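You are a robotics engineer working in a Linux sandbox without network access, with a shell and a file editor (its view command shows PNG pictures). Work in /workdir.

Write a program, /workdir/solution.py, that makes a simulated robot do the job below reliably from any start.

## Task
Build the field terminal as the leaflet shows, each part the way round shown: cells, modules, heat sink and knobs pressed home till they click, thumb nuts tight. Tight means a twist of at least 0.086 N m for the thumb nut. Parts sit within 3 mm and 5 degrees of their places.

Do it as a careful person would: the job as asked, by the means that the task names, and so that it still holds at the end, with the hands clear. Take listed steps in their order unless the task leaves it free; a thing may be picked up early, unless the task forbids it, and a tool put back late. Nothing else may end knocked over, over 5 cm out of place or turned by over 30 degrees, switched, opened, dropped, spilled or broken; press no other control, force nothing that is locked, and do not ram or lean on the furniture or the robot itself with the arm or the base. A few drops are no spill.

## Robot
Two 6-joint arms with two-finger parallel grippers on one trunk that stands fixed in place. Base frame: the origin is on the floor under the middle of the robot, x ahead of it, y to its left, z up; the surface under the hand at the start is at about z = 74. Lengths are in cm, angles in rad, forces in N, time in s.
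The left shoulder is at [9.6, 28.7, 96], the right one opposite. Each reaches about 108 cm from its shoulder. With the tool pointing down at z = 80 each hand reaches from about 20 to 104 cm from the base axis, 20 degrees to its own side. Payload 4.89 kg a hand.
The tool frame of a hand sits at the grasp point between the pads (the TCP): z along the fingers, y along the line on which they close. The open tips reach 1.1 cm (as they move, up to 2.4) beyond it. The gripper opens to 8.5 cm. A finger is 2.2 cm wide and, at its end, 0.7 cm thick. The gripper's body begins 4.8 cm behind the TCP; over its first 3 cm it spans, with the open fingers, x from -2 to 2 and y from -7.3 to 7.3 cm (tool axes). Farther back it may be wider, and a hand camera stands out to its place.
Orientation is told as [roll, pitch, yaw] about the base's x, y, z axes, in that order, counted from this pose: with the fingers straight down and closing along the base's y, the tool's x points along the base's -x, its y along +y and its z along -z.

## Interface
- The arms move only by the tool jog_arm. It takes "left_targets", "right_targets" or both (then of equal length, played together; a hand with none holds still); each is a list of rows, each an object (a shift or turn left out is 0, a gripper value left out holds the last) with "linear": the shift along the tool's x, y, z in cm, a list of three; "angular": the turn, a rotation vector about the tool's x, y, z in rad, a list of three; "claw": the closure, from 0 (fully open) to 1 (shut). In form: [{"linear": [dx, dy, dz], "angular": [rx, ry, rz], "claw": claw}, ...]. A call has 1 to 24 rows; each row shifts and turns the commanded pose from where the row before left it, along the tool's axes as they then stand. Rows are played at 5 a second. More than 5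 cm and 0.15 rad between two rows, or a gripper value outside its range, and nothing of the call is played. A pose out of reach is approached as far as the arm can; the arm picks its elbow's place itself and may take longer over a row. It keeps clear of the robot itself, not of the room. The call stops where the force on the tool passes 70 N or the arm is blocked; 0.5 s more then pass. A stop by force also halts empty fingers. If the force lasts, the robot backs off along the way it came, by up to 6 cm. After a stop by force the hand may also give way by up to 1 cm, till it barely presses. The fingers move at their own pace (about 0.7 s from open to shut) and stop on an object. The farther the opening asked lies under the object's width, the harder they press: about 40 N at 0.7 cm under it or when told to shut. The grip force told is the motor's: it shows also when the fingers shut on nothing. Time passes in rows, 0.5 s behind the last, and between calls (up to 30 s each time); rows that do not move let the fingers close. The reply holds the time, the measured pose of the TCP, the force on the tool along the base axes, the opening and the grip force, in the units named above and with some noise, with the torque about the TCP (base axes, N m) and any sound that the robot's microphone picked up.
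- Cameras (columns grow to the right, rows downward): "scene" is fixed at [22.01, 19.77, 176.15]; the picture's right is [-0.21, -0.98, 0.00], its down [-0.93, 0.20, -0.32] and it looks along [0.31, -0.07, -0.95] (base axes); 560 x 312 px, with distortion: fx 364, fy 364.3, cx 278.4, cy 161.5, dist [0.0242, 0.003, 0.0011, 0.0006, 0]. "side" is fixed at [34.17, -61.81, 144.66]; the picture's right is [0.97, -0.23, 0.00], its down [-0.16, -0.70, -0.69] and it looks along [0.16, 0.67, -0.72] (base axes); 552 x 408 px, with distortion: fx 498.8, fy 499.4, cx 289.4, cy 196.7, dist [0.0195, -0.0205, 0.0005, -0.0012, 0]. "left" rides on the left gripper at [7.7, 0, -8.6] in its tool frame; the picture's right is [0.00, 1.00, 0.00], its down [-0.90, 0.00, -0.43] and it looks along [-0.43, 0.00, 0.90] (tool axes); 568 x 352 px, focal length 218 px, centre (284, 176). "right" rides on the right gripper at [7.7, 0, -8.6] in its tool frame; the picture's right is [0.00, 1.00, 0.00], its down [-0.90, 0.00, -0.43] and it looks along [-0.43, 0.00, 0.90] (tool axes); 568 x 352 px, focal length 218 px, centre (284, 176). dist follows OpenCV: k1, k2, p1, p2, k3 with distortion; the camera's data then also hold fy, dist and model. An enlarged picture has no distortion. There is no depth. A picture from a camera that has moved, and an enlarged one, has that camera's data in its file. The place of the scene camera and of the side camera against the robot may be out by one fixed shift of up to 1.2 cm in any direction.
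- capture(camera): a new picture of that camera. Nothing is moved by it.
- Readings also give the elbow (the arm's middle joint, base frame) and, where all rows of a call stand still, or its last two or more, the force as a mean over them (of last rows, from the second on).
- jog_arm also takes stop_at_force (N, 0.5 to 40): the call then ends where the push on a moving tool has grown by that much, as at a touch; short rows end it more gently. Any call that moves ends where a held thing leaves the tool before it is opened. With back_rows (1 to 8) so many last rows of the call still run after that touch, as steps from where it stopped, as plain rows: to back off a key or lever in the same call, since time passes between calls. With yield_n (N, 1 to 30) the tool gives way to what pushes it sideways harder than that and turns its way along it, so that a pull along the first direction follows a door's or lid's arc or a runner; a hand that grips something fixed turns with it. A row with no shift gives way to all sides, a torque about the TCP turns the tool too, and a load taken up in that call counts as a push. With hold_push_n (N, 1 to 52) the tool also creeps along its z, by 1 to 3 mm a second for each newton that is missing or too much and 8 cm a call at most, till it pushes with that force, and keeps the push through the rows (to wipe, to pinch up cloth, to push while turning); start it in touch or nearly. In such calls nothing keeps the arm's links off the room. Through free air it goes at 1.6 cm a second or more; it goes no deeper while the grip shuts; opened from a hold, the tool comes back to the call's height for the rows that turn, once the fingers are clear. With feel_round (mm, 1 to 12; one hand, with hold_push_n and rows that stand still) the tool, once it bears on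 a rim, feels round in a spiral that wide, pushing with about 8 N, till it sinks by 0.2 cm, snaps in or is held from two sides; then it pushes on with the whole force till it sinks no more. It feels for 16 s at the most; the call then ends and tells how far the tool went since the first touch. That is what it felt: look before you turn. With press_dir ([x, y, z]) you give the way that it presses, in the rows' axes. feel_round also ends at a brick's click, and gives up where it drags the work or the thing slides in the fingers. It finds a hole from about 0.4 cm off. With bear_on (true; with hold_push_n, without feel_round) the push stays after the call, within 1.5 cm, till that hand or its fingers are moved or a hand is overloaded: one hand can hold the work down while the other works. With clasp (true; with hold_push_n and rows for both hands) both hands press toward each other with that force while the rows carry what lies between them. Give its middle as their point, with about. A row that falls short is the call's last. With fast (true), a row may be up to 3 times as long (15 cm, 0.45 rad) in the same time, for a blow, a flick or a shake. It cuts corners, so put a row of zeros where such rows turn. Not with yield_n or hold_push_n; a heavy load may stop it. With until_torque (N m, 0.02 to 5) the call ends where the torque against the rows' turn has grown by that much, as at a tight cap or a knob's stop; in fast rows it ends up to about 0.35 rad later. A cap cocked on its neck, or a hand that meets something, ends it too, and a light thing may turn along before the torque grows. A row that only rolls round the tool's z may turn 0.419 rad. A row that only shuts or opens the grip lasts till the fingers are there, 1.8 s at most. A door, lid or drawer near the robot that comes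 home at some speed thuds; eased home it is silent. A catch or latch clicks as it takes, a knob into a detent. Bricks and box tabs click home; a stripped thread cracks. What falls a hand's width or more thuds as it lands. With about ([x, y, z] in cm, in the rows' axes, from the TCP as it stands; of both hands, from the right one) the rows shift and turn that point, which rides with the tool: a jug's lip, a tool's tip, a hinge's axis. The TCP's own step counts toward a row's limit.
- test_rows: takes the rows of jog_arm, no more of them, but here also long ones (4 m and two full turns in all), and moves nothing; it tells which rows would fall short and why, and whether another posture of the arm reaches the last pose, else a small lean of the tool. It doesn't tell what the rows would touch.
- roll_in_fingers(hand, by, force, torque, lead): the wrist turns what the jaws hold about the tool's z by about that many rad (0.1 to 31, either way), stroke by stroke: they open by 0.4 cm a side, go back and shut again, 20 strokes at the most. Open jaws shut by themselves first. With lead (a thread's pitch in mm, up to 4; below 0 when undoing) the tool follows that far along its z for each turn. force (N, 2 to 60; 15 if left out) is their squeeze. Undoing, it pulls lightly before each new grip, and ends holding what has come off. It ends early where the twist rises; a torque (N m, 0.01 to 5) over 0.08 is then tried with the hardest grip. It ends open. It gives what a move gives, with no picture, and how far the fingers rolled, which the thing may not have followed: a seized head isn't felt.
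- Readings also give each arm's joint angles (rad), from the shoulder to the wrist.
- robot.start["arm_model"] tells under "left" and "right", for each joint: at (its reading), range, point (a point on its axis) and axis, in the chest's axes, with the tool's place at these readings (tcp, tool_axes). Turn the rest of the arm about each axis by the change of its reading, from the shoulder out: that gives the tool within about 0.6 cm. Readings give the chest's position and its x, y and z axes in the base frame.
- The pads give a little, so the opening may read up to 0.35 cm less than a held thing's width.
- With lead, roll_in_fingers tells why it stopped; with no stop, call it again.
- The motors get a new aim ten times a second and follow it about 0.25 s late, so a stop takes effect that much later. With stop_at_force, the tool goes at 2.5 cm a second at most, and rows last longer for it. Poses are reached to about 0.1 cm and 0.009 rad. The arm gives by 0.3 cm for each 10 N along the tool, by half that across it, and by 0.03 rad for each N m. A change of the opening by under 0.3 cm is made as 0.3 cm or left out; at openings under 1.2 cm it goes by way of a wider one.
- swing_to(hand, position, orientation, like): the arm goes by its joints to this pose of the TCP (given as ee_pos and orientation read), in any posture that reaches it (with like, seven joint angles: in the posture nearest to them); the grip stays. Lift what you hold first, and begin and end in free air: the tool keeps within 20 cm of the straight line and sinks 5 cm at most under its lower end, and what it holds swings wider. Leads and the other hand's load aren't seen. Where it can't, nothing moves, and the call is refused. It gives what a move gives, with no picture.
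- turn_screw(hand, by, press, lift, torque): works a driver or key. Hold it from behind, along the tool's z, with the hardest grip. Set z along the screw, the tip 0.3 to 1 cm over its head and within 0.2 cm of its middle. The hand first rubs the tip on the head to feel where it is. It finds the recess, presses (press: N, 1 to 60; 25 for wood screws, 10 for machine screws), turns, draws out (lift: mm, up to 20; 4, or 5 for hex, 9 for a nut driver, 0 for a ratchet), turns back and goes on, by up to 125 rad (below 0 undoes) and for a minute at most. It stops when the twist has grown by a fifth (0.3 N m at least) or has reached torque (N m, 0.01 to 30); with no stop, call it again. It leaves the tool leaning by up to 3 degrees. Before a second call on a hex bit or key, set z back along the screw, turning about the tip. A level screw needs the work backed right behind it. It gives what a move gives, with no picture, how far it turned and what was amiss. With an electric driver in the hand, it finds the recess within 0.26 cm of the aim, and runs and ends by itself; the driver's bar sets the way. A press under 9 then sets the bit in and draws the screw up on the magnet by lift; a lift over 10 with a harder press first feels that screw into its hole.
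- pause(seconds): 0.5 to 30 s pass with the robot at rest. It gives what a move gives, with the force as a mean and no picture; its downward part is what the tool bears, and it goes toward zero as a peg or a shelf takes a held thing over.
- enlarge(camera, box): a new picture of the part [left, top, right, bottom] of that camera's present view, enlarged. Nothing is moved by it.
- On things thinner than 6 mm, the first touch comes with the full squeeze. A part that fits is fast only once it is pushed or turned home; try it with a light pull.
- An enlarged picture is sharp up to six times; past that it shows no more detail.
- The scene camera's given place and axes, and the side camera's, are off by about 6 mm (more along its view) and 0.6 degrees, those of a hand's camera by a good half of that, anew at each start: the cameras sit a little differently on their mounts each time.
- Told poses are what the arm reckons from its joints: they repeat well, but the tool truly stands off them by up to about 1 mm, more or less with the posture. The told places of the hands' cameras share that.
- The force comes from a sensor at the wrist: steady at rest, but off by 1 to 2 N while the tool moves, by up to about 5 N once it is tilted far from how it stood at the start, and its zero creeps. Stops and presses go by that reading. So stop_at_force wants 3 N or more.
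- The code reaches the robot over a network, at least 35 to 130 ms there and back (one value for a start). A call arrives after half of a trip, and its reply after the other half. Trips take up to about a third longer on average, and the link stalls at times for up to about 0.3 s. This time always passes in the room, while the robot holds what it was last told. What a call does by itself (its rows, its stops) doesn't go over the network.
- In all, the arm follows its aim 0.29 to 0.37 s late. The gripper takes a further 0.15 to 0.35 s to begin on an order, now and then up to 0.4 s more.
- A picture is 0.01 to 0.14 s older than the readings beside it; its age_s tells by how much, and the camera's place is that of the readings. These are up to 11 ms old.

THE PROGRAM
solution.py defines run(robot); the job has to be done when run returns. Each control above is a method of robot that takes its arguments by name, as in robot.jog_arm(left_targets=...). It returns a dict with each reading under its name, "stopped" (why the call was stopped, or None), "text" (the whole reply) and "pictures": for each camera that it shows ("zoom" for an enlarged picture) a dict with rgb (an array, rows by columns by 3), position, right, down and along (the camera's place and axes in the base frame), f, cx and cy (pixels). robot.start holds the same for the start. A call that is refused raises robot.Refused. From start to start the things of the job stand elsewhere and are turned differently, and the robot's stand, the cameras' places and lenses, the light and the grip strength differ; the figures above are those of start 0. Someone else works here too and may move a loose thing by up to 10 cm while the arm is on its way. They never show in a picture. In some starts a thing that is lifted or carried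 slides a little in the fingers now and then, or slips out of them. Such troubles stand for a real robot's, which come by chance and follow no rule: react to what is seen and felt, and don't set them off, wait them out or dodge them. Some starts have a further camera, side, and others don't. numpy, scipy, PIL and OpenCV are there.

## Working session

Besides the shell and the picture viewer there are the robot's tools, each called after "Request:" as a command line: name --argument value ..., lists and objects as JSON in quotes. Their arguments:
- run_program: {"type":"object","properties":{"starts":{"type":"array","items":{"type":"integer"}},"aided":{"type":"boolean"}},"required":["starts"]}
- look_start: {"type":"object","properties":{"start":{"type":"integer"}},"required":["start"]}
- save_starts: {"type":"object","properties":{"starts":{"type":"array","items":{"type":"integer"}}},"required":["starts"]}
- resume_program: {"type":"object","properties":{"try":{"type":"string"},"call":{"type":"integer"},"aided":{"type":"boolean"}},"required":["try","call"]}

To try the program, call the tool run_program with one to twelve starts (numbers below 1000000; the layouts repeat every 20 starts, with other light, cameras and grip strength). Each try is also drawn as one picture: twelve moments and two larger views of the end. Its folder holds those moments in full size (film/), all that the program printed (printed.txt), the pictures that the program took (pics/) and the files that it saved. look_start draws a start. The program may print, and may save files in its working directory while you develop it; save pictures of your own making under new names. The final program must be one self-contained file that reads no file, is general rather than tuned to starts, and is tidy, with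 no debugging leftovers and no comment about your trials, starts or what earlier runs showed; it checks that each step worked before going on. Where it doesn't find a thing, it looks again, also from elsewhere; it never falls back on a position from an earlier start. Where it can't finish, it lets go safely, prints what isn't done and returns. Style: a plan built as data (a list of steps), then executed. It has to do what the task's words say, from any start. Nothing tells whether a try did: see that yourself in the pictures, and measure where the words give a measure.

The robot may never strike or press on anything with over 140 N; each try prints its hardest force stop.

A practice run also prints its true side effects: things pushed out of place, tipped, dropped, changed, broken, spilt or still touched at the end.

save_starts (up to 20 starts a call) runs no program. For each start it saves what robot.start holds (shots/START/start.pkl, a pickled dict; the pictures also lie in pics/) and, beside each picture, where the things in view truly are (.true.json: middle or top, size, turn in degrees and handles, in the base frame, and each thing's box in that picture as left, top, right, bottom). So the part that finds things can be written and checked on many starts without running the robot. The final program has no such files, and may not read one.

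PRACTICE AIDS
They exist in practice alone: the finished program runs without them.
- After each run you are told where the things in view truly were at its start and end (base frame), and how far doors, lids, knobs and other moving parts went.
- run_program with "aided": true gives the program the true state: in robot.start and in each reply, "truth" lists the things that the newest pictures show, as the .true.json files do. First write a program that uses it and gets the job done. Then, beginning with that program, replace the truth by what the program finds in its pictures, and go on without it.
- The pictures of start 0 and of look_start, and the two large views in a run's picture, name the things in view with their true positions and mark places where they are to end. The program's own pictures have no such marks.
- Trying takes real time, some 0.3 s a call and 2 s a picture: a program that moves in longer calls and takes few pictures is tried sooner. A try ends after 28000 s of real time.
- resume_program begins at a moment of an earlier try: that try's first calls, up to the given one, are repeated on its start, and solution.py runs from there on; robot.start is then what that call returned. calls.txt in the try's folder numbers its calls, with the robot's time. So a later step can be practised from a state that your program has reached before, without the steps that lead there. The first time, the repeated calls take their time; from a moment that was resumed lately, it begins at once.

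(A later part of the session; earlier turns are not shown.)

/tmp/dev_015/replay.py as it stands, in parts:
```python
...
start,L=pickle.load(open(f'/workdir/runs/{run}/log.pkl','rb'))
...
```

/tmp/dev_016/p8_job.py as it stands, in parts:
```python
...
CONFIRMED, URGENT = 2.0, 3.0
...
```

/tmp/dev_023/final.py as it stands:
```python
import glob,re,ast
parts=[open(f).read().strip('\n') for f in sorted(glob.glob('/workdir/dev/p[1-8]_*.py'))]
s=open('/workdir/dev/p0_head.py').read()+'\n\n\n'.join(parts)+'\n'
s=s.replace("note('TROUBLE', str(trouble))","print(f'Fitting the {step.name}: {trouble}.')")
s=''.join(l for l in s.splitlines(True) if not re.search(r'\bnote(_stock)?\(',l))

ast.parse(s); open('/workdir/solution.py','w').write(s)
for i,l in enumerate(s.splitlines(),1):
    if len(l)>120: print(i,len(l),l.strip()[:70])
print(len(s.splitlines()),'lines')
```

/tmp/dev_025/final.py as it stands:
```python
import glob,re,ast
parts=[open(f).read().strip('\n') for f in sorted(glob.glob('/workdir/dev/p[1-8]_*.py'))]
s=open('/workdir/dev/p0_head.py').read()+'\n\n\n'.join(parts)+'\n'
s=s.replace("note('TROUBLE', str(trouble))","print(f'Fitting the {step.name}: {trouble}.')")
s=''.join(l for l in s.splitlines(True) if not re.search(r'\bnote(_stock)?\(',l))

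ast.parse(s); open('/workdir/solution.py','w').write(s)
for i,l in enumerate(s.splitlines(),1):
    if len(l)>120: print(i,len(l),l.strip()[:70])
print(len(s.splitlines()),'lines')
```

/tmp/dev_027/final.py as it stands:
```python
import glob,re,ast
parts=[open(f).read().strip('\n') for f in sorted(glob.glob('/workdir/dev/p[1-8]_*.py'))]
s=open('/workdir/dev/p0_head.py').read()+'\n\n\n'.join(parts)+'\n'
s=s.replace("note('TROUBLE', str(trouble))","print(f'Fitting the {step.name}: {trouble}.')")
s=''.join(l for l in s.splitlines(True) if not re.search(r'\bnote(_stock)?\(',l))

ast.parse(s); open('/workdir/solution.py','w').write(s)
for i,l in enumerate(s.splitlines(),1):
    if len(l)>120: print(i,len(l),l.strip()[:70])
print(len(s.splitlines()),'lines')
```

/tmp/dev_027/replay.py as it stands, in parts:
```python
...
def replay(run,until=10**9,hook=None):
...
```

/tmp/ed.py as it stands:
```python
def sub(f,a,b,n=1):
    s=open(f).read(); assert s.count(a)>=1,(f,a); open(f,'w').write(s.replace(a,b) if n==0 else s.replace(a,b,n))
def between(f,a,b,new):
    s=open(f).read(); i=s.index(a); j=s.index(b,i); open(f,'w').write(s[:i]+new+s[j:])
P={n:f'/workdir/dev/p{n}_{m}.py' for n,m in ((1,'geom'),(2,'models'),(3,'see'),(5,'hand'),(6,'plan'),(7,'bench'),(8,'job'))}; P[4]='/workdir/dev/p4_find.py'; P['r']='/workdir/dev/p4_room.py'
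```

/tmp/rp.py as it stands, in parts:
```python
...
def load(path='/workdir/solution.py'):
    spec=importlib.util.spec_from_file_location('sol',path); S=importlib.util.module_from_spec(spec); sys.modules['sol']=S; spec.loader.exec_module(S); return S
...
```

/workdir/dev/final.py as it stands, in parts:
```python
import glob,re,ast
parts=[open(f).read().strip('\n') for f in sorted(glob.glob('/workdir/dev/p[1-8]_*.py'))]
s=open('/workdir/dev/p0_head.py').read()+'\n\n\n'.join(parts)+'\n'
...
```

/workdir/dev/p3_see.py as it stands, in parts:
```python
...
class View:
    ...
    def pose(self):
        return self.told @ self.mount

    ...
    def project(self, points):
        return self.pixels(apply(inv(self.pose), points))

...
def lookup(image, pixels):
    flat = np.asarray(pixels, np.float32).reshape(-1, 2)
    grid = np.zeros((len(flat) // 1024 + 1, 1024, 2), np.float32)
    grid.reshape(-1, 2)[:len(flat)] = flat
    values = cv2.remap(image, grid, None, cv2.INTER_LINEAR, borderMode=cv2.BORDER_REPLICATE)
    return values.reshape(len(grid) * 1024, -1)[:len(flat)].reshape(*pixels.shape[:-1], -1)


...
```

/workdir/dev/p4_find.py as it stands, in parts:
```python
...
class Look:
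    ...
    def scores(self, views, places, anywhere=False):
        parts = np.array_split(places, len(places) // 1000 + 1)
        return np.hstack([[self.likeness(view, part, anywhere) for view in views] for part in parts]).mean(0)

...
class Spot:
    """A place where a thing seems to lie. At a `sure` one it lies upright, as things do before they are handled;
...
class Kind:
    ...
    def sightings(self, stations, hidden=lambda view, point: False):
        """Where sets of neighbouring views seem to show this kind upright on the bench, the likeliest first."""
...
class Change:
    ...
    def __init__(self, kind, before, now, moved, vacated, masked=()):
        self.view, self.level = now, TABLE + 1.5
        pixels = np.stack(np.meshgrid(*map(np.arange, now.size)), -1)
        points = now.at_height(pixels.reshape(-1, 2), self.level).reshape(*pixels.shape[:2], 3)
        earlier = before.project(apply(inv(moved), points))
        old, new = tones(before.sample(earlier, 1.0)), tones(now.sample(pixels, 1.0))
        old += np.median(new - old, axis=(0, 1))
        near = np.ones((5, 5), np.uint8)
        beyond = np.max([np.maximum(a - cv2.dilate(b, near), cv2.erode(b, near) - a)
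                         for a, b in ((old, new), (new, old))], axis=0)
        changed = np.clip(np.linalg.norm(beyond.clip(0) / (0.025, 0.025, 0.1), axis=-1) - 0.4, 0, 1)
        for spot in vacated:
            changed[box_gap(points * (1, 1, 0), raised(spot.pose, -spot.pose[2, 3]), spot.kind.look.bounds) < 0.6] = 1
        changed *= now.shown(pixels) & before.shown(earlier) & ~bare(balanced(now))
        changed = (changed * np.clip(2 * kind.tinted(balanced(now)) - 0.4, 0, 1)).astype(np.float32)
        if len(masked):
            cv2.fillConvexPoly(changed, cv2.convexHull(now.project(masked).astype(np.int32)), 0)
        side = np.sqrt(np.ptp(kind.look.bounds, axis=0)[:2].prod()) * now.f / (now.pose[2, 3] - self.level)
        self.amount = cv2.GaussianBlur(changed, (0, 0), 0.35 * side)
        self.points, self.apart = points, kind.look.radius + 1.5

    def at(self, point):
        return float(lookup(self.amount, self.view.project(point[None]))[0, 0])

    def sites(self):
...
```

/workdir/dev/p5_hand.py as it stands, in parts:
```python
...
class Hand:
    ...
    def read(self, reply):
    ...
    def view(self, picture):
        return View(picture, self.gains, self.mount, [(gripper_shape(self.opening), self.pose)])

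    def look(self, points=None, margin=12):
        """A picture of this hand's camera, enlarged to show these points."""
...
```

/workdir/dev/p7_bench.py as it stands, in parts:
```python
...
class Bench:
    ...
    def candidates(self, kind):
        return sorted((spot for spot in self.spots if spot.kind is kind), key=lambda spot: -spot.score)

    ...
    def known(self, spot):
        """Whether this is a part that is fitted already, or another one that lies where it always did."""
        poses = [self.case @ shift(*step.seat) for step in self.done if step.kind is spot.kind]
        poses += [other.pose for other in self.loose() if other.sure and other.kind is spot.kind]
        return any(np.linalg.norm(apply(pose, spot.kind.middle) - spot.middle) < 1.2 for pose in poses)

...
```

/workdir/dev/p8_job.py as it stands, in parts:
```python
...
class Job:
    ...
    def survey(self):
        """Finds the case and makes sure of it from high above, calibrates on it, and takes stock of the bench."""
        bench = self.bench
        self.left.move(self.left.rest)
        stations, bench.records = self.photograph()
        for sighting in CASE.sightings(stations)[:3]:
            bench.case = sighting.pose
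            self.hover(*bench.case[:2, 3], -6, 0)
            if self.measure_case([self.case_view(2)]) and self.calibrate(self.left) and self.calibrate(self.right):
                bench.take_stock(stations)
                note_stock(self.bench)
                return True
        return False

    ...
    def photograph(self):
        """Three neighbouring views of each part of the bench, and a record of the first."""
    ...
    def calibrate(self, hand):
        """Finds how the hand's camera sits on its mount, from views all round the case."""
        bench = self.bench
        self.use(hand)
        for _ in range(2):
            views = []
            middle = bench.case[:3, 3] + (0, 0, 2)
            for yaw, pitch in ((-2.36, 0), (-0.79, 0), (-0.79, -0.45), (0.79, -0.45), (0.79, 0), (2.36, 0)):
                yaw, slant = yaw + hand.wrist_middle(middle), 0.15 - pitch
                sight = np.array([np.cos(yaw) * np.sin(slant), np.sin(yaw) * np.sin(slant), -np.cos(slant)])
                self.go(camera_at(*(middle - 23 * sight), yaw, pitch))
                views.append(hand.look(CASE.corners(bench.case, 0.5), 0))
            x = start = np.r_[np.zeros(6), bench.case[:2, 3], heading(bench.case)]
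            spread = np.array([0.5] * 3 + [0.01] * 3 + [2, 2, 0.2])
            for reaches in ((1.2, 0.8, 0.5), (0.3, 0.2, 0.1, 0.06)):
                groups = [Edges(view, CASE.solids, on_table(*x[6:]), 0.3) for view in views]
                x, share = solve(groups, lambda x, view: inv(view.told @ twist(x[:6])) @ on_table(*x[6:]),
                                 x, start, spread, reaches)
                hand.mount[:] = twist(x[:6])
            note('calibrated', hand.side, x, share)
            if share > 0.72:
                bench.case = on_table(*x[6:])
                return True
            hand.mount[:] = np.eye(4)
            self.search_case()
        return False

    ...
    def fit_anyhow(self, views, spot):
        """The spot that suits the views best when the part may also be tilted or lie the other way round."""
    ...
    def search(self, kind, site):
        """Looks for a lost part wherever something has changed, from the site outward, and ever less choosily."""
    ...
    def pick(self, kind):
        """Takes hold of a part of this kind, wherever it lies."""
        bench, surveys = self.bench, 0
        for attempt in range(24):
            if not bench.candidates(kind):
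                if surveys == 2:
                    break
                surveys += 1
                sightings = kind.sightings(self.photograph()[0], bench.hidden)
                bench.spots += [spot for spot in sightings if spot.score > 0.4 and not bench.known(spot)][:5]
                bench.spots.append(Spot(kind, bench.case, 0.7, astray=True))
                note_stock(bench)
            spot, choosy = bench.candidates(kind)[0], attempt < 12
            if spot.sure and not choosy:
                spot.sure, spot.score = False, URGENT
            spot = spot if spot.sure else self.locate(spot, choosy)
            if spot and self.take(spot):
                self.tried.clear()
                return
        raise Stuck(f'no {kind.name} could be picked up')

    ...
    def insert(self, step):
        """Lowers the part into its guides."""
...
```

```bash
cd /workdir && awk 'NR>=24' runs/031_start86/notes.txt | sed -n 1,75p | cut -c1-200
```

```text
[107 181s]   shut 3.19 26.6 [-1.2  1.5 -2.5]
[108 181s]   load [0.27 0.05 0.  ]/0.78 [-0.    0.03  0.06]/0.83 [0.1  0.03 0.06]/0.75 [ 0.01 -0.03 -0.02]
[108 181s]   slide [-0.18  0.06  0.2 ]
[112 193s] DROPPED [ 56.19 -37.81  78.51] 2.04
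[113 195s] ===== radio module
[118 205s]   changes False [(54.0, -35.6, 0.23)]
[124 212s]    stray 0.66 [ 52.89 -36.28  74.31] 0.36 [ 53.11 -36.24  75.  ] 0.68 1.86 0.12
[124 212s]    stray 0.62 [ 54.82 -35.46  74.11] 0.46 [ 55.05 -35.62  74.73] 2.86 -1.29 0.08
[124 212s]    stray 0.57 [ 54.86 -35.81  74.91] 0.18 [ 54.87 -35.72  74.71] 1.84 -0.28 0.11
[126 221s]   changes False [(53.6, -35.7, 0.22)]
[128 224s]   changes False []
[130 228s]   case [ 0.    0.    0.02 -0.    0.   -0.  ] 0.89
[130 228s]   changes True []
[132 231s]   changes False []
[134 234s]   changes False []
[136 237s]   changes False [(65.8, -0.5, 0.14)]
[142 244s]    stray 0.56 [64.18  1.17 81.91] 0.46 [64.36  1.   81.04] 1.26 -0.83 0.13
[142 244s]    stray 0.56 [66.31  0.67 75.75] 0.54 [65.63  0.42 76.86] 1.66 -1.56 0.13
[142 244s]   located 0.54 [65.63  0.42 76.86] 1.66 False
[142 244s]   grasp [65.63  0.42 76.86] 1.66 ('right', 1.57, 1, 0, 0, 0.8, -3.6)
[144 265s]   touched on the way down [-0.59  2.59  3.17]
[151 284s]    stray 0.57 [63.97 -3.45 75.2 ] 0.49 [64.43 -3.41 75.62] 1.54 0.14 None
[151 284s]    stray 0.57 [64.51 -1.02 81.8 ] 0.49 [64.89 -1.91 78.54] 1.4 -2.98 None
[151 284s]    stray 0.56 [66.29  0.85 75.7 ] 0.38 [65.82 -0.19 76.15] 1.79 -1.5 None
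[151 284s]    stray 0.56 [64.62 -1.57 81.7 ] 0.49 [64.77 -1.56 79.66] 1.2 0.92 None
[151 284s]    stray 0.56 [66.09 -1.06 76.8 ] 0.46 [65.57 -1.19 76.2 ] 1.56 -1.5 None
[151 284s]    stray 0.56 [64.81 -0.27 80.6 ] 0.53 [64.84  0.54 78.58] 1.28 -1.19 None
[151 284s]   located 0.53 [64.84  0.54 78.58] 1.28 False
[151 284s]   grasp [64.84  0.54 78.58] 1.28 ('left', 0.0, -1, 0.85, 0.3, 0.8, -2.5)
[156 306s]   at grasp [-0.06 -0.09 -0.06 -0.18  0.09  0.06] tool [0.06 0.29 0.24] 0.41
[157 308s]   shut 2.16 0.0 [0.8 0.8 2.3]
[165 321s]    stray 0.62 [63.44 -3.21 75.25] 0.47 [63.57 -2.76 75.4 ] 1.46 2.18 None
[165 321s]    stray 0.56 [65.98  2.62 75.45] 0.51 [65.22  2.32 75.79] 1.33 1.67 None
[165 321s]    stray 0.56 [65.9   3.33 75.55] 0.53 [65.02  3.12 76.16] 1.42 1.67 None
[165 321s]    stray 0.55 [66.19  0.7  75.65] 0.62 [65.3   0.9  75.59] 1.4 1.66 None
[165 321s]    stray 0.54 [64.27 -1.05 81.61] 0.57 [64.69 -1.73 78.79] 1.27 -2.0 None
[165 321s]    stray 0.54 [64.41 -1.79 81.55] 0.52 [64.83 -2.24 78.23] 1.24 -0.04 None
[165 321s]   located 0.56 [64.69 -1.73 78.79] 1.27 False
[165 321s]   grasp [64.69 -1.73 78.79] 1.27 ('left', 3.14, -1, 0.5, 0.3, 0.8, -1.0)
[169 339s]   at grasp [ 0.05  0.05 -0.01  0.05 -0.02 -0.08] tool [0.03 0.01 0.06] 0.44
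[170 341s]   shut 2.2 0.5 [ 0.5 -1.6 -0.1]
[178 353s]    stray 0.62 [63.38 -2.16 75.15] 0.51 [63.43 -1.95 75.64] 1.79 2.03 None
[178 353s]    stray 0.57 [63.44 -2.17 76.3 ] 0.51 [63.52 -2.16 75.58] 1.3 -1.76 None
[178 353s]    stray 0.57 [63.17 -1.69 75.5 ] 0.49 [63.28 -1.95 75.81] 1.61 -0.05 None
[178 353s]    stray 0.56 [66.06  0.85 75.55] 0.53 [65.54  1.25 76.48] 1.83 -1.42 None
[178 353s]    stray 0.56 [66.12  0.23 75.8 ] 0.52 [65.62 -0.95 76.  ] 1.23 1.52 None
[178 353s]    stray 0.56 [63.18 -1.25 76.  ] 0.56 [63.15 -1.25 75.84] 1.55 0.1 None
[178 353s]   located 0.56 [63.15 -1.25 75.84] 1.55 False
[178 353s]   grasp [63.15 -1.25 75.84] 1.55 ('left', 0.0, 1, -0.85, 0.3, 0.0, -3.7)
[180 370s]   touched on the way down [0.03 0.08 2.29]
[187 381s]    stray 0.63 [63.37 -2.22 75.35] 0.56 [63.26 -2.   75.8 ] 1.61 2.41 None
[187 381s]    stray 0.58 [63.38 -1.64 74.5 ] 0.51 [62.69 -1.78 75.75] 0.96 0.16 None
[187 381s]    stray 0.57 [63.65 -2.31 75.7 ] 0.54 [63.63 -2.58 75.69] 1.48 -0.6 None
[187 381s]    stray 0.56 [65.96  0.54 76.15] 0.55 [65.12 -1.07 77.14] 1.27 1.74 None
[187 381s]    stray 0.56 [65.87  1.07 76.2 ] 0.59 [65.16  0.29 77.04] 1.3 1.74 None
[187 381s]    stray 0.54 [65.97  0.35 76.15] 0.66 [65.74  0.32 75.58] 1.62 1.68 None
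[187 381s]   located 0.57 [65.74  0.32 75.58] 1.62 False
[187 381s]   grasp [65.74  0.32 75.58] 1.62 ('left', 4.71, 1, 0, 0, 0.8, -1.8)
[191 400s]   at grasp [-0.   -0.07 -0.09  0.02 -0.02  0.01] tool [ 0.11 -0.18 -0.01] 0.34
[198 411s]    stray 0.62 [63.46 -2.23 75.  ] 0.52 [63.4  -1.92 75.46] 1.51 -0.76 None
[198 411s]    stray 0.58 [64.02 -2.27 75.8 ] 0.59 [64.5  -2.43 75.62] 1.17 0.14 None
[198 411s]    stray 0.57 [63.5  -1.66 74.2 ] 0.29 [63.5  -1.3  75.28] 1.05 1.19 None
[198 411s]    stray 0.57 [63.65 -2.36 75.5 ] 0.48 [63.61 -2.65 76.62] 1.16 0.81 None
[198 411s]    stray 0.56 [66.02  1.01 75.35] 0.55 [65.47  1.83 76.73] 1.86 -1.4 None
[198 411s]    stray 0.56 [65.79  3.08 75.15] 0.33 [65.21  3.49 75.42] 1.62 1.84 None
[198 411s]   located 0.59 [64.5  -2.43 75.62] 1.17 False
[198 411s]   grasp [64.5  -2.43 75.62] 1.17 ('left', 4.71, 1, -0.85, 0.3, -0.8, -2.0)
[200 427s]   touched on the way down [-0.03 -0.88  2.22]
[207 439s]    stray 0.62 [63.38 -2.23 75.1 ] 0.53 [63.42 -1.79 75.56] 1.45 2.47 None
[207 439s]    stray 0.58 [63.17 -1.7  75.36] 0.49 [63.07 -1.87 75.72] 1.12 -0.1 None
[207 439s]    stray 0.57 [61.61 -4.79 76.05] 0.36 [61.26 -4.6  75.96] 1.4 2.53 None
[207 439s]    stray 0.57 [63.42 -2.22 76.41] 0.5 [63.57 -1.86 76.89] 1.73 -2.86 None
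[207 439s]    stray 0.56 [61.61 -4.79 75.9 ] 0.41 [62.09 -4.57 76.04] 1.79 3.02 None
[207 439s]    stray 0.56 [65.94  1.64 75.6 ] 0.47 [65.58  1.26 76.79] 1.96 -1.44 None
[207 439s]   located 0.43 [63.07 -1.87 75.72] 1.12 False
```

```bash
cd /workdir && cat dev/replay.py; python3 - <<'E'
import pickle,cv2,numpy as np
s,log=pickle.load(open('runs/031_start86/log.pkl','rb'))
ims=[]
for i in range(113,126):
    for c,p in log[i][2]['pictures'].items():
        if log[i][0] in('enlarge','capture'):
            im=cv2.imdecode(p['rgb'],1)[...,::-1]; im=cv2.resize(im,(568,352)).copy(); cv2.putText(im,str(i+1),(5,20),0,.7,(0,255,255),2); ims.append(im)
ims=ims[:6]
if len(ims)%2: ims.append(ims[0]*0)
cv2.imwrite('/tmp/a.jpg',np.vstack([np.hstack(ims[i:i+2]) for i in range(0,len(ims),2)]))
E
grep -n "located\|changes" runs/031_start86/notes.txt | grep -v "\[\]" | cut -c1-110 | tail -42
```

```text
"replays a logged run through the program that made it; stop(n) hands over the job at call n"
import sys,pickle,cv2,numpy as np,os,types
class Halt(BaseException): pass
def replay(run,until=10**9,hook=None):
    src=open(f'/workdir/runs/{run}/solution.py').read(); a=src.index('import pickle, time, traceback'); b=src.find('# practice only: lets')
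    src=src[:a]+(src[b:] if b>0 else '')
    M=types.ModuleType('sol'); sys.modules['sol']=M; G=M.__dict__; G['note']=G['note_stock']=lambda *a:None; G['six']=lambda p:np.zeros(6); exec(compile(src,'sol','exec'),G)
    start,L=pickle.load(open(f'/workdir/runs/{run}/log.pkl','rb'))
    class Fake:
        Refused=KeyError; n=0
        def __init__(s): s.start=start
        def __getattr__(s,name):
            def call(**k):
                if s.n>=until: raise Halt
                nm,kk,r=L[s.n]; s.n+=1; assert nm==name,(s.n,nm,name)
                r=dict(r); r['pictures']={c:{**p,'rgb':cv2.imdecode(p['rgb'],1),'n':s.n} for c,p in r['pictures'].items()}; return r
            return call
    V=G['View']; vi=V.__init__; J=[]; ji=G['Job'].__init__; F=Fake()
    def init(s,p,*a): vi(s,p,*a); s.n=p['n']; s.opening=J[0].hand.opening
    def jinit(s,r): ji(s,r); J.append(s)
    V.__init__=init; G['Job'].__init__=jinit
    if hook: hook(G,F,J,L)
    try: G['run'](F)
    except Halt: pass
    except Exception as e: print('ended',F.n,repr(e)[:200])
    return J[0],G,L
98:[207 439s]   located 0.43 [63.07 -1.87 75.72] 1.12 False
100:[210 456s]   changes True [(49.7, 13.6, 0.35), (62.5, 11.5, 0.28), (56.5, 21.6, 0.25), (54.1, -17.7, 0.25)
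128:[250 560s]   changes False [(53.9, -35.6, 0.23)]
131:[256 567s]   located 0.49 [65.1  21.39 76.09] 1.76 False
140:[268 597s]   located 0.37 [65.38 21.56 76.62] 1.57 False
142:[271 614s]   changes True [(49.7, 13.6, 0.34), (63.0, 11.4, 0.28), (54.2, -17.5, 0.27), (56.4, 21.5, 0.24)
170:[315 734s]   located 0.49 [62.73 10.31 74.92] 0.71 False
180:[329 770s]   located 0.59 [61.27  7.62 76.52] 1.3 False
189:[338 797s]   located 0.46 [61.57  7.41 75.31] 1.55 False
198:[347 824s]   located 0.43 [61.97  7.57 76.04] 1.39 False
200:[350 842s]   changes True [(49.4, -16.2, 0.6), (55.5, 13.9, 0.31), (55.1, 18.3, 0.31), (66.1, 10.4, 0.18),
226:[384 938s]   changes False [(53.6, 19.4, 0.38), (56.0, 14.1, 0.21), (66.4, 10.5, 0.16), (62.9, 15.0, 0.14)
240:[406 998s]   changes False [(69.6, 13.3, 0.23), (68.6, 21.7, 0.22), (71.0, 17.7, 0.21), (66.3, 10.8, 0.19)
254:[428 1054s]   changes False [(53.8, 20.0, 0.23), (55.5, 13.6, 0.21), (59.2, 16.7, 0.11)]
259:[435 1068s]   located 0.54 [70.01 13.63 76.3 ] 1.63 False
269:[448 1099s]   located 0.41 [69.95 14.18 75.76] 1.58 False
271:[451 1116s]   changes True [(49.4, -16.2, 0.59), (55.8, 13.7, 0.31), (55.1, 18.3, 0.31), (66.1, 10.3, 0.2)
296:[485 1205s]   changes False [(53.6, 19.3, 0.38), (54.5, 23.1, 0.29), (56.0, 14.1, 0.21), (66.6, 10.5, 0.14
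312:[507 1262s]   changes False [(69.6, 13.4, 0.23), (71.0, 17.8, 0.21), (68.7, 21.7, 0.18), (66.1, 10.9, 0.14
325:[528 1308s]   changes False [(53.5, 19.0, 0.3), (54.5, 22.5, 0.24), (58.8, 26.9, 0.24), (69.3, 23.9, 0.17)
334:[548 1351s]   changes False [(69.3, 23.7, 0.23), (66.0, 13.3, 0.14)]
335:[548 1351s]   located 0.52 [69.46 12.18 75.71] 1.59 False
345:[561 1376s]   located 0.36 [69.34 12.97 76.69] 1.57 False
347:[564 1392s]   changes True [(49.5, -15.7, 0.56), (54.9, 18.3, 0.32), (55.2, 13.9, 0.31), (67.5, 21.3, 0.28
375:[598 1477s]   changes False [(53.5, 19.6, 0.41), (57.0, 24.0, 0.3), (67.9, 21.5, 0.23), (56.1, 14.0, 0.21)
388:[614 1520s]   changes False [(68.2, 21.8, 0.27), (69.2, 13.0, 0.23)]
395:[620 1525s]   located 0.61 [69.7  15.23 75.28] 1.49 False
404:[632 1558s]   located 0.37 [69.51 13.57 76.22] 1.92 False
406:[635 1573s]   changes True [(49.5, -15.5, 0.55), (54.8, 18.1, 0.33), (55.5, 13.8, 0.32), (67.5, 21.4, 0.28
436:[669 1661s]   changes False [(53.5, 19.5, 0.4), (57.0, 23.9, 0.3), (67.7, 21.6, 0.24), (56.0, 14.0, 0.2), 
449:[685 1707s]   changes False [(68.2, 21.8, 0.28), (69.2, 13.1, 0.24), (70.7, 17.5, 0.22), (66.2, 10.9, 0.15
462:[700 1746s]   changes False [(53.4, 19.2, 0.32), (58.8, 26.8, 0.25), (54.4, 22.9, 0.24), (69.7, 23.7, 0.13
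465:[726 1801s]   changes False [(70.3, 23.3, 0.2)]
466:[726 1801s]   located 0.5 [69.23 12.12 76.15] 1.47 False
475:[737 1823s]   located 0.45 [69.76 14.93 75.99] 1.23 False
485:[750 1856s]   located 0.58 [67.69 17.73 75.96] 1.36 False
496:[764 1889s]   located 0.35 [66.11 13.52 75.07] 0.53 False
498:[767 1906s]   changes True [(49.4, -16.7, 0.56), (55.5, 18.3, 0.31), (65.5, 10.2, 0.26), (68.6, 20.9, 0.25
529:[799 1991s]   located 0.64 [ 62.07 -12.35  75.45] 1.22 False
570:[879 2163s]   changes False [(56.9, -34.8, 0.33)]
577:[887 2182s]   changes False [(55.5, -35.1, 0.34), (59.0, -12.7, 0.17)]
586:[899 2209s]   changes False [(61.2, 23.4, 0.41), (67.3, 21.5, 0.19), (55.6, 18.4, 0.18), (60.3, -11.5, 0.1
```

View /tmp/a.jpg

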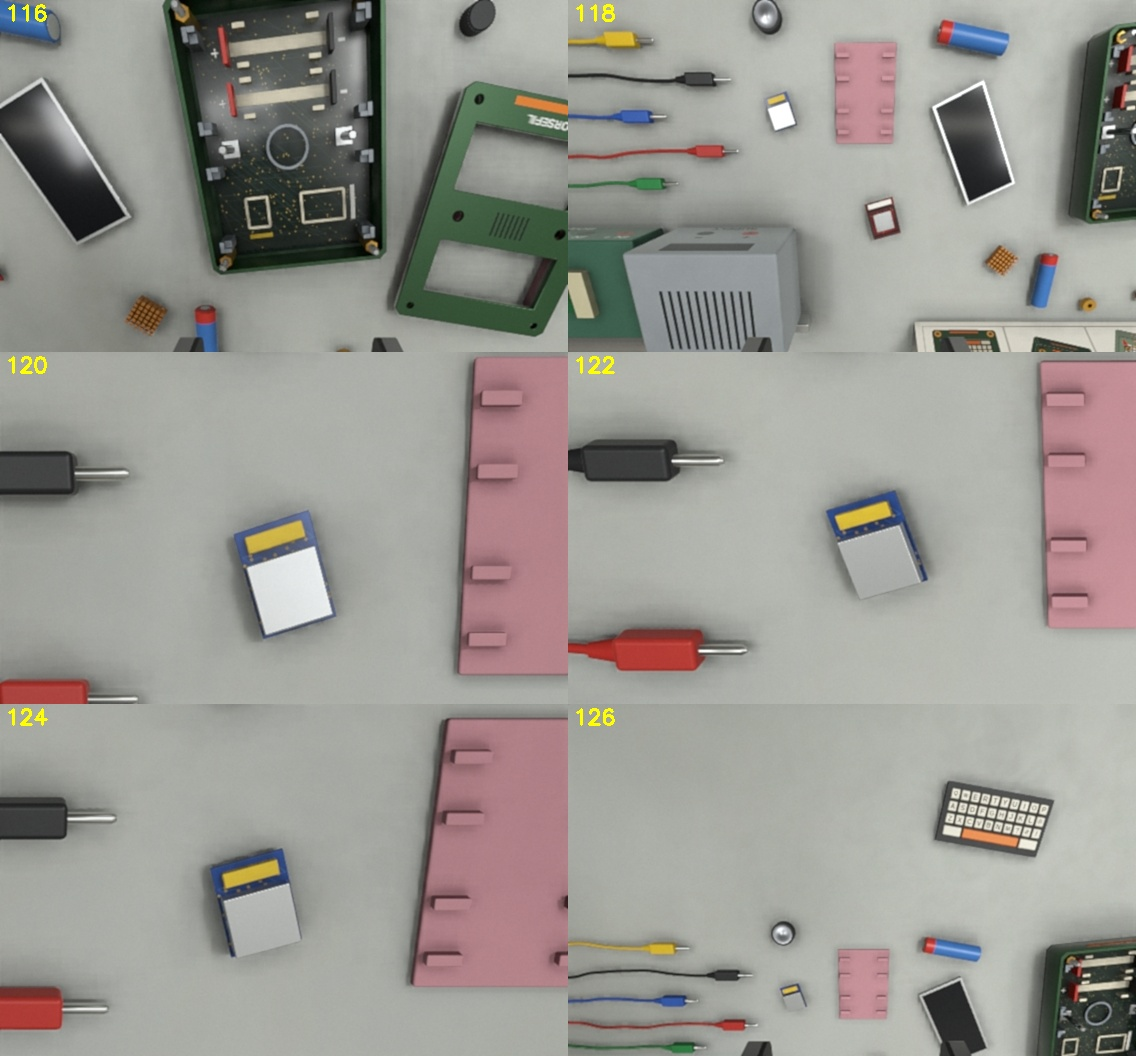

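```bash
cd /workdir && python3 - <<'E'
exec(open('/tmp/ed.py').read())
sub('dev/replay.py',"    class Fake:","    start['pictures']={s:{'rgb':cv2.imread(f'/workdir/runs/{run}/pics/000_{s}.png')[...,::-1].copy()} for s in ('left','right')} if os.path.exists(f'/workdir/runs/{run}/pics') else None\n    class Fake:")
sub('dev/replay.py',"b=src.find('# practice only: lets')","b=max(src.find('# practice only: lets'),src.find('# practice only: turns'))")
E
cat > /tmp/r1.py <<'E'
import sys,pickle; sys.path.insert(0,'/workdir/dev'); from replay import *
np.set_printoptions(precision=2,suppress=True)
def hook(G,F,J,L):
    K=G['Kind']; st=K.strays; C=G['Change']; ci=C.__init__; last=[]
    def init(s,*a): ci(s,*a); last.append(s)
    C.__init__=init
    def strays(s,views,site,reach):
        r=st(s,views,site,reach); job=J[0]
        for x in r: print(round(float(x.score),2),x.middle,round(G['tilt'](x.pose),2),round(G['heading'](x.pose),2),'change',round(last[-1].at(x.middle),2))
        true=G['on_table'](55.0,-35.5,np.radians(106))
        print('true likeness',s.look.scores(views,np.array([[55,-35.5,1.85,0]]),True),s.look.scores(views,np.array([[55,-35.5,1.85,0]])),s.look.search(views,np.array([[55,-35.5,1.85,0]]),True))
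        f=job.fit_anyhow(views,G['Spot'](s,true,1)); print('true fit',f.score,f.middle)
        print('sightings',[(round(float(x.score),2),x.middle) for x in s.sightings([views])])
        raise Halt
    K.strays=strays
replay('031_start86',hook=hook)
E
timeout 400 python3 /tmp/r1.py; grep -n "def examine" -A58 dev/p8_job.py
```

```text
0.76 [ 55.05 -35.63  74.36] 0.0 1.82 change 0.07
0.66 [ 52.89 -36.28  74.31] 0.0 -1.27 change 0.1
0.62 [ 55.25 -36.53  73.91] 1.57 2.88 change 0.05
0.62 [ 54.82 -35.46  74.11] 1.57 1.35 change 0.09
0.59 [ 55.55 -36.3   74.65] 1.57 0.05 change 0.03
0.57 [ 54.86 -35.81  74.91] 1.57 -3.04 change 0.11
0.56 [ 55.5  -37.06  74.4 ] 1.57 0.38 change 0.02
0.53 [ 55.49 -36.52  74.7 ] 1.57 -1.32 change 0.03
0.52 [ 54.21 -34.05  74.6 ] 1.57 0.25 change 0.06
0.52 [ 55.2  -35.05  75.1 ] 1.57 1.5 change 0.05
0.46 [ 55.   -35.63  74.02] 3.14 -1.4 change 0.08
0.41 [ 54.97 -35.1   74.17] 3.14 -0.88 change 0.06
true likeness [0.72] [0.83] (np.float64(0.7578339681443725), array([ 55.07, -35.64,   1.85,  -0.2 ]))
true fit 0.693962177786507 [ 55.08 -35.69  74.44]
sightings [(0.83, array([ 55.04, -35.55,  74.52])), (0.6, array([ 51.15, -41.14,  74.52]))]
229:    def examine(self, kind, site, change=None):
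230-        """Looks from three sides for a part that may lie anyhow at the site, where it shows as a change.
231-        Returns its likeliest spot, with the score 0 if there is none."""
232-        bench, reach = self.bench, 1.5 + 0.5 * kind.look.radius
233-        if self.hand.sign * site[1] < -14:
234-            self.use(self.left if self.hand is self.right else self.right)
235-        views, wide = [], reach + kind.look.radius
236-        space = apply(on_table(*site[:2], 0), list(product((-wide, wide), (-wide, wide), (0, 4))))
237-        for dx, dy in ((0, 0), (-12, 9), (-12, -9)):
238-            self.hover(*site[:2], dx, dy)
239-            views.append(self.hand.look(space, 0))
240-
241-        def new(spot):
242-            possible = spot.score > 0.25 and bench.skyline.gap(spot.middle[None]) > 0 and not bench.known(spot)
243-            return possible and (change is None or change.at(spot.middle) > 0.08)
244-
245-        fits = [(self.fit_anyhow(views, spot), spot) for spot in list(filter(new, kind.strays(views, site, reach)))[:6]]
246-        for f, s in fits: note('   stray', s.score, s.middle, f.score, f.middle, tilt(f.pose), heading(f.pose), change and change.at(f.middle))
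247-        for fine, rough in fits:
248-            fine.score *= min(rough.score / 0.55, 1) * max(0.88 ** len(self.tried_at(fine)), 0.6)
249-        doubt = 0.01 if kind in bench.touched else 0.1
250-        fits = [(fine, fine.score * rough.score ** 0.3 - doubt * tilt(fine.pose)) for fine, rough in fits if new(fine)]
251-        spot = best_fit(fits + [(Spot(kind, shift(*site), 0.0), 0.0)])[0]
252-        return self.right_way_up(views, spot) if fits and kind in (KNOB, NUT) else spot
253-
254-    def compare(self, kind, record):
255-        """Takes a record's view again, and tells what has changed in it."""
256-        bench = self.bench
257-        self.use(record.hand)
258-        self.go(record.tool)
259-        view = self.record().view
260-        if record.case is None:
261-            return Change(kind, record.view, view, np.eye(4), bench.vacated, CASE.corners(bench.case, 0.3))
262-        self.measure_case([view])
263-        return Change(kind, record.view, view, bench.case @ inv(record.case), bench.vacated)
264-
265-    def search(self, kind, site):
266-        """Looks for a lost part wherever something has changed, from the site outward, and ever less choosily."""
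267-        best, visited = Spot(kind, shift(*site), 0.0), []
268-        for count, record in enumerate(sorted(self.bench.records, key=lambda record: record.remoteness(site))):
269-            change, enough = self.compare(kind, record), max(0.64 - 0.04 * count, 0.45)
270-            note('  changes', record.case is not None, [(*p[:2].round(1).tolist(), round(change.at(p), 2)) for p in change.sites()])
271-            for point in sorted(change.sites(), key=lambda point: np.linalg.norm(point - site)):
272-                if best.score < 0.76 and all(np.linalg.norm(point - other) > 1.5 for other in visited):
273-                    visited.append(point)
274-                    best = max(best, self.examine(kind, point, change), key=lambda spot: spot.score)
275-            if best.score >= enough:
276-                break
277-        return best
278-
279-    # Picking a part up
280-
281-    def tried_at(self, spot):
282-        """The grips that have failed here."""
283-        return [grip for grip, point in self.tried if np.linalg.norm(point - spot.middle) < 1.5]
284-
285-    def grasp_for(self, spot):
286-        """The hand and grip that take this part best, if any does; a grip fit for the case is preferred."""
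287-        bench, tried, choices = self.bench, self.tried_at(spot), [(-np.inf, None, None)]
```

```bash
cd /workdir && grep -n "def pick" -A22 dev/p8_job.py && python3 - <<'E'
exec(open('/tmp/ed.py').read())
sub(P[4],"""        self.points, self.apart = points, kind.look.radius + 1.5

    def at(self, point):
        return float(lookup(self.amount, self.view.project(point[None]))[0, 0])
""","""        self.nearby = cv2.dilate(self.amount, np.ones((int(0.25 * side) * 2 + 1,) * 2, np.uint8))
        self.points, self.apart = points, kind.look.radius + 1.5

    def at(self, point):
        \"\"\"The most that has changed on a part that lies here; its middle may look like the bench.\"\"\"
        return float(lookup(self.nearby, self.view.project(point[None]))[0, 0])
""")
between(P[8],"            if not bench.candidates(kind):\n                if surveys == 2","            spot, choosy =","""            if attempt == 6 or not bench.candidates(kind):
                if surveys == 3:
                    break
                surveys += 1
                self.look_again(kind)
""")
sub(P[8],"""    # Picking a part up
""","""    def look_again(self, kind):
        \"\"\"Surveys the whole bench anew for this kind. A clear sighting goes before all else.\"\"\"
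        bench = self.bench
        sightings = kind.sightings(self.photograph()[0], bench.hidden)
        unknown = [spot for spot in sightings if spot.score > 0.4 and not bench.known(spot)]
        bench.spots += [replace(spot, score=spot.score + URGENT * (spot.score > 0.76)) for spot in unknown[:5]]
        bench.spots.append(Spot(kind, bench.case, 0.7, astray=True))

    # Picking a part up
""")
E
python3 dev/final.py; grep -c "changes" runs/02[346]_*/notes.txt runs/03*/notes.txt | grep -v ":0" | tr '\n' ' '
cat > /tmp/r2.py <<'E'
import sys,os; sys.path.insert(0,'/workdir/dev'); from replay import *
cv2.setNumThreads(1); np.set_printoptions(precision=1,suppress=True)
def hook(G,F,J,L):
    Job=G['Job']; ex=Job.examine; K=G['Kind']; st=K.strays; fa=Job.fit_anyhow; memo={}
    last=max(int(l[1:].split()[0]) for l in open(f'/workdir/runs/{run}/notes.txt') if 'changes' in l)+8
    def strays(s,views,*a):
        if ('s',F.n) not in memo: memo['s',F.n]=st(s,views,*a)
        return memo['s',F.n]
    def fit(s,views,spot):
        if id(spot) not in memo: memo[id(spot)]=fa(s,views,spot)
        return G['replace'](memo[id(spot)])
    K.strays=strays; Job.fit_anyhow=fit
    def examine(s,kind,site,change=None):
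        if F.n>min(last,LIM): raise Halt
        if change is None: return ex(s,kind,site)
        n=F.n; keep=[(h,dict(h.__dict__)) for h in s.hands]; hand=s.hand; amount=change.amount
        side=np.sqrt(np.ptp(kind.look.bounds,axis=0)[:2].prod())*change.view.f/(change.view.pose[2,3]-change.level)
        change.amount=cv2.dilate(amount,np.ones((int(0.25*side)*2+1,)*2,np.uint8))
        new=ex(s,kind,site,change)
        F.n=n; s.hand=hand; change.amount=amount
        for h,d in keep: h.__dict__.update(d)
        old=ex(s,kind,site,change)
        same=np.allclose(old.pose,new.pose)
        print(run,n,kind.name,'same' if same else 'DIFF',round(float(old.score),2),old.middle,*(() if same else ('->',round(float(new.score),2),new.middle)),flush=True)
        if F.n>min(last-8,LIM): raise Halt
        return old
    Job.examine=examine
for run in sys.argv[1:]:
    LIM=145 if run=='031_start86' else 9999
    replay(run,hook=hook)
E
```

```text
315:    def pick(self, kind):
316-        """Takes hold of a part of this kind, wherever it lies."""
317-        bench, surveys = self.bench, 0
318-        for attempt in range(24):
319-            if not bench.candidates(kind):
320-                if surveys == 2:
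321-                    break
322-                surveys += 1
323-                sightings = kind.sightings(self.photograph()[0], bench.hidden)
324-                bench.spots += [spot for spot in sightings if spot.score > 0.4 and not bench.known(spot)][:5]
325-                bench.spots.append(Spot(kind, bench.case, 0.7, astray=True))
326-                note_stock(bench)
327-            spot, choosy = bench.candidates(kind)[0], attempt < 12
328-            if spot.sure and not choosy:
329-                spot.sure, spot.score = False, URGENT
330-            spot = spot if spot.sure else self.locate(spot, choosy)
331-            if spot and self.take(spot):
332-                self.tried.clear()
333-                return
334-        raise Stuck(f'no {kind.name} could be picked up')
335-
336-    def locate(self, expected, choosy):
337-        """Finds how a part lies whose place is only roughly known. A mere guess has to be borne out well.
2000 lines
runs/023_start75/notes.txt:2 runs/023_start83/notes.txt:1 runs/023_start85/notes.txt:2 runs/024_start88/notes.txt:2 runs/024_start90/notes.txt:3 runs/024_start92/notes.txt:1 runs/024_start94/notes.txt:2 runs/024_start95/notes.txt:1 runs/024_start99/notes.txt:1 runs/026_start80/notes.txt:4 runs/026_start84/notes.txt:5 runs/026_start86/notes.txt:4 runs/026_start87/notes.txt:3 runs/026_start91/notes.txt:3 runs/026_start93/notes.txt:3 runs/030_start1002/notes.txt:1 runs/030_start1029/notes.txt:1 runs/030_start120/notes.txt:3 runs/031_start86/notes.txt:40 runs/031_start91/notes.txt:5 runs/031_start93/notes.txt:4 
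```

```bash
cd /workdir && export OMP_NUM_THREADS=1 OPENBLAS_NUM_THREADS=1
(timeout 540 python3 /tmp/r2.py 031_start86 031_start93 024_start88 024_start90 024_start92 023_start83 023_start85 024_start99 > /tmp/c1_0.txt 2>&1 &) ; timeout 540 python3 /tmp/r2.py 030_start120 023_start75 024_start94 024_start95 026_start84 031_start91 > /tmp/c1_1.txt 2>&1; sleep 3; cat /tmp/c1_0.txt /tmp/c1_1.txt | cut -c1-160
```

```text
031_start86 118 radio module DIFF 0.36 [ 53.1 -36.2  75. ] -> 0.69 [ 55.1 -35.7  74.4]
031_start86 136 radio module same 0.54 [65.6  0.4 76.9]
031_start93 117 radio module same 0.94 [ 44.  -19.   74.6]
031_start93 183 processor module same 0.95 [ 50.3 -13.9  74.5]
031_start93 270 speaker same 0.99 [ 66.1 -38.6  74.7]
031_start93 334 heat sink same 0.82 [ 62.7 -17.8  75.3]
024_start88 105 radio module same 0.33 [ 86.5 -28.6  78.9]
024_start88 111 radio module same 0.78 [ 82.3 -34.3  74.8]
024_start88 208 cell same 0.77 [ 77.9 -31.1  74.9]
024_start90 181 cell same 0.74 [ 76.5 -32.6  74.9]
024_start90 289 heat sink same 0.87 [74.2 -6.9 74.5]
024_start90 372 keyboard same 0.67 [ 47.  -18.3  74.7]
024_start92 171 cell same 0.72 [39.8 -6.2 75. ]
023_start83 281 heat sink same 0.8 [ 63.1 -24.3  74.7]
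023_start85 161 cell same 0.84 [61.1  5.4 76.9]
023_start85 314 display same 0.84 [ 74.8 -14.8  74.6]
030_start120 257 heat sink same 0.84 [ 70.7 -25.3  74.6]
030_start120 330 display same 1.0 [60.2 13.6 77.1]
030_start120 350 display same 1.0 [42.2 14.8 74.5]
023_start75 242 cell same 0.96 [ 50.6 -16.1  75. ]
023_start75 322 heat sink same 0.84 [ 88.7 -35.1  74.6]
024_start94 219 cell same 0.95 [51.4 17.6 75. ]
024_start95 113 radio module same 0.94 [ 65.7 -37.5  74.6]
026_start84 115 radio module same 0.71 [ 47.1 -28.9  74.5]
026_start84 121 radio module DIFF 0.0 [ 62.8 -20.6  76. ] -> 0.5 [ 62.9 -18.9  75.9]
026_start84 191 processor module same 0.68 [ 47.3 -28.9  74.4]
026_start84 197 processor module same 0.0 [ 62.7 -20.   76. ]
026_start84 281 speaker same 0.71 [ 80.2 -33.7  74.4]
026_start84 383 heat sink same 0.63 [ 58.3 -34.2  74.9]
Not done: front cell, back cell, display, keyboard, face plate, knob 1, knob 2, thumb nut 1, thumb nut 2, thumb nut 3, thumb nut 4
031_start91 117 radio module same 0.74 [ 64.4 -21.8  75.2]
031_start91 216 processor module same 0.7 [ 64.8 -24.4  74.5]
031_start91 302 speaker same 0.63 [ 70.  -21.5  74.8]
031_start91 371 heat sink same 0.74 [ 62.2 -19.   74.5]
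```

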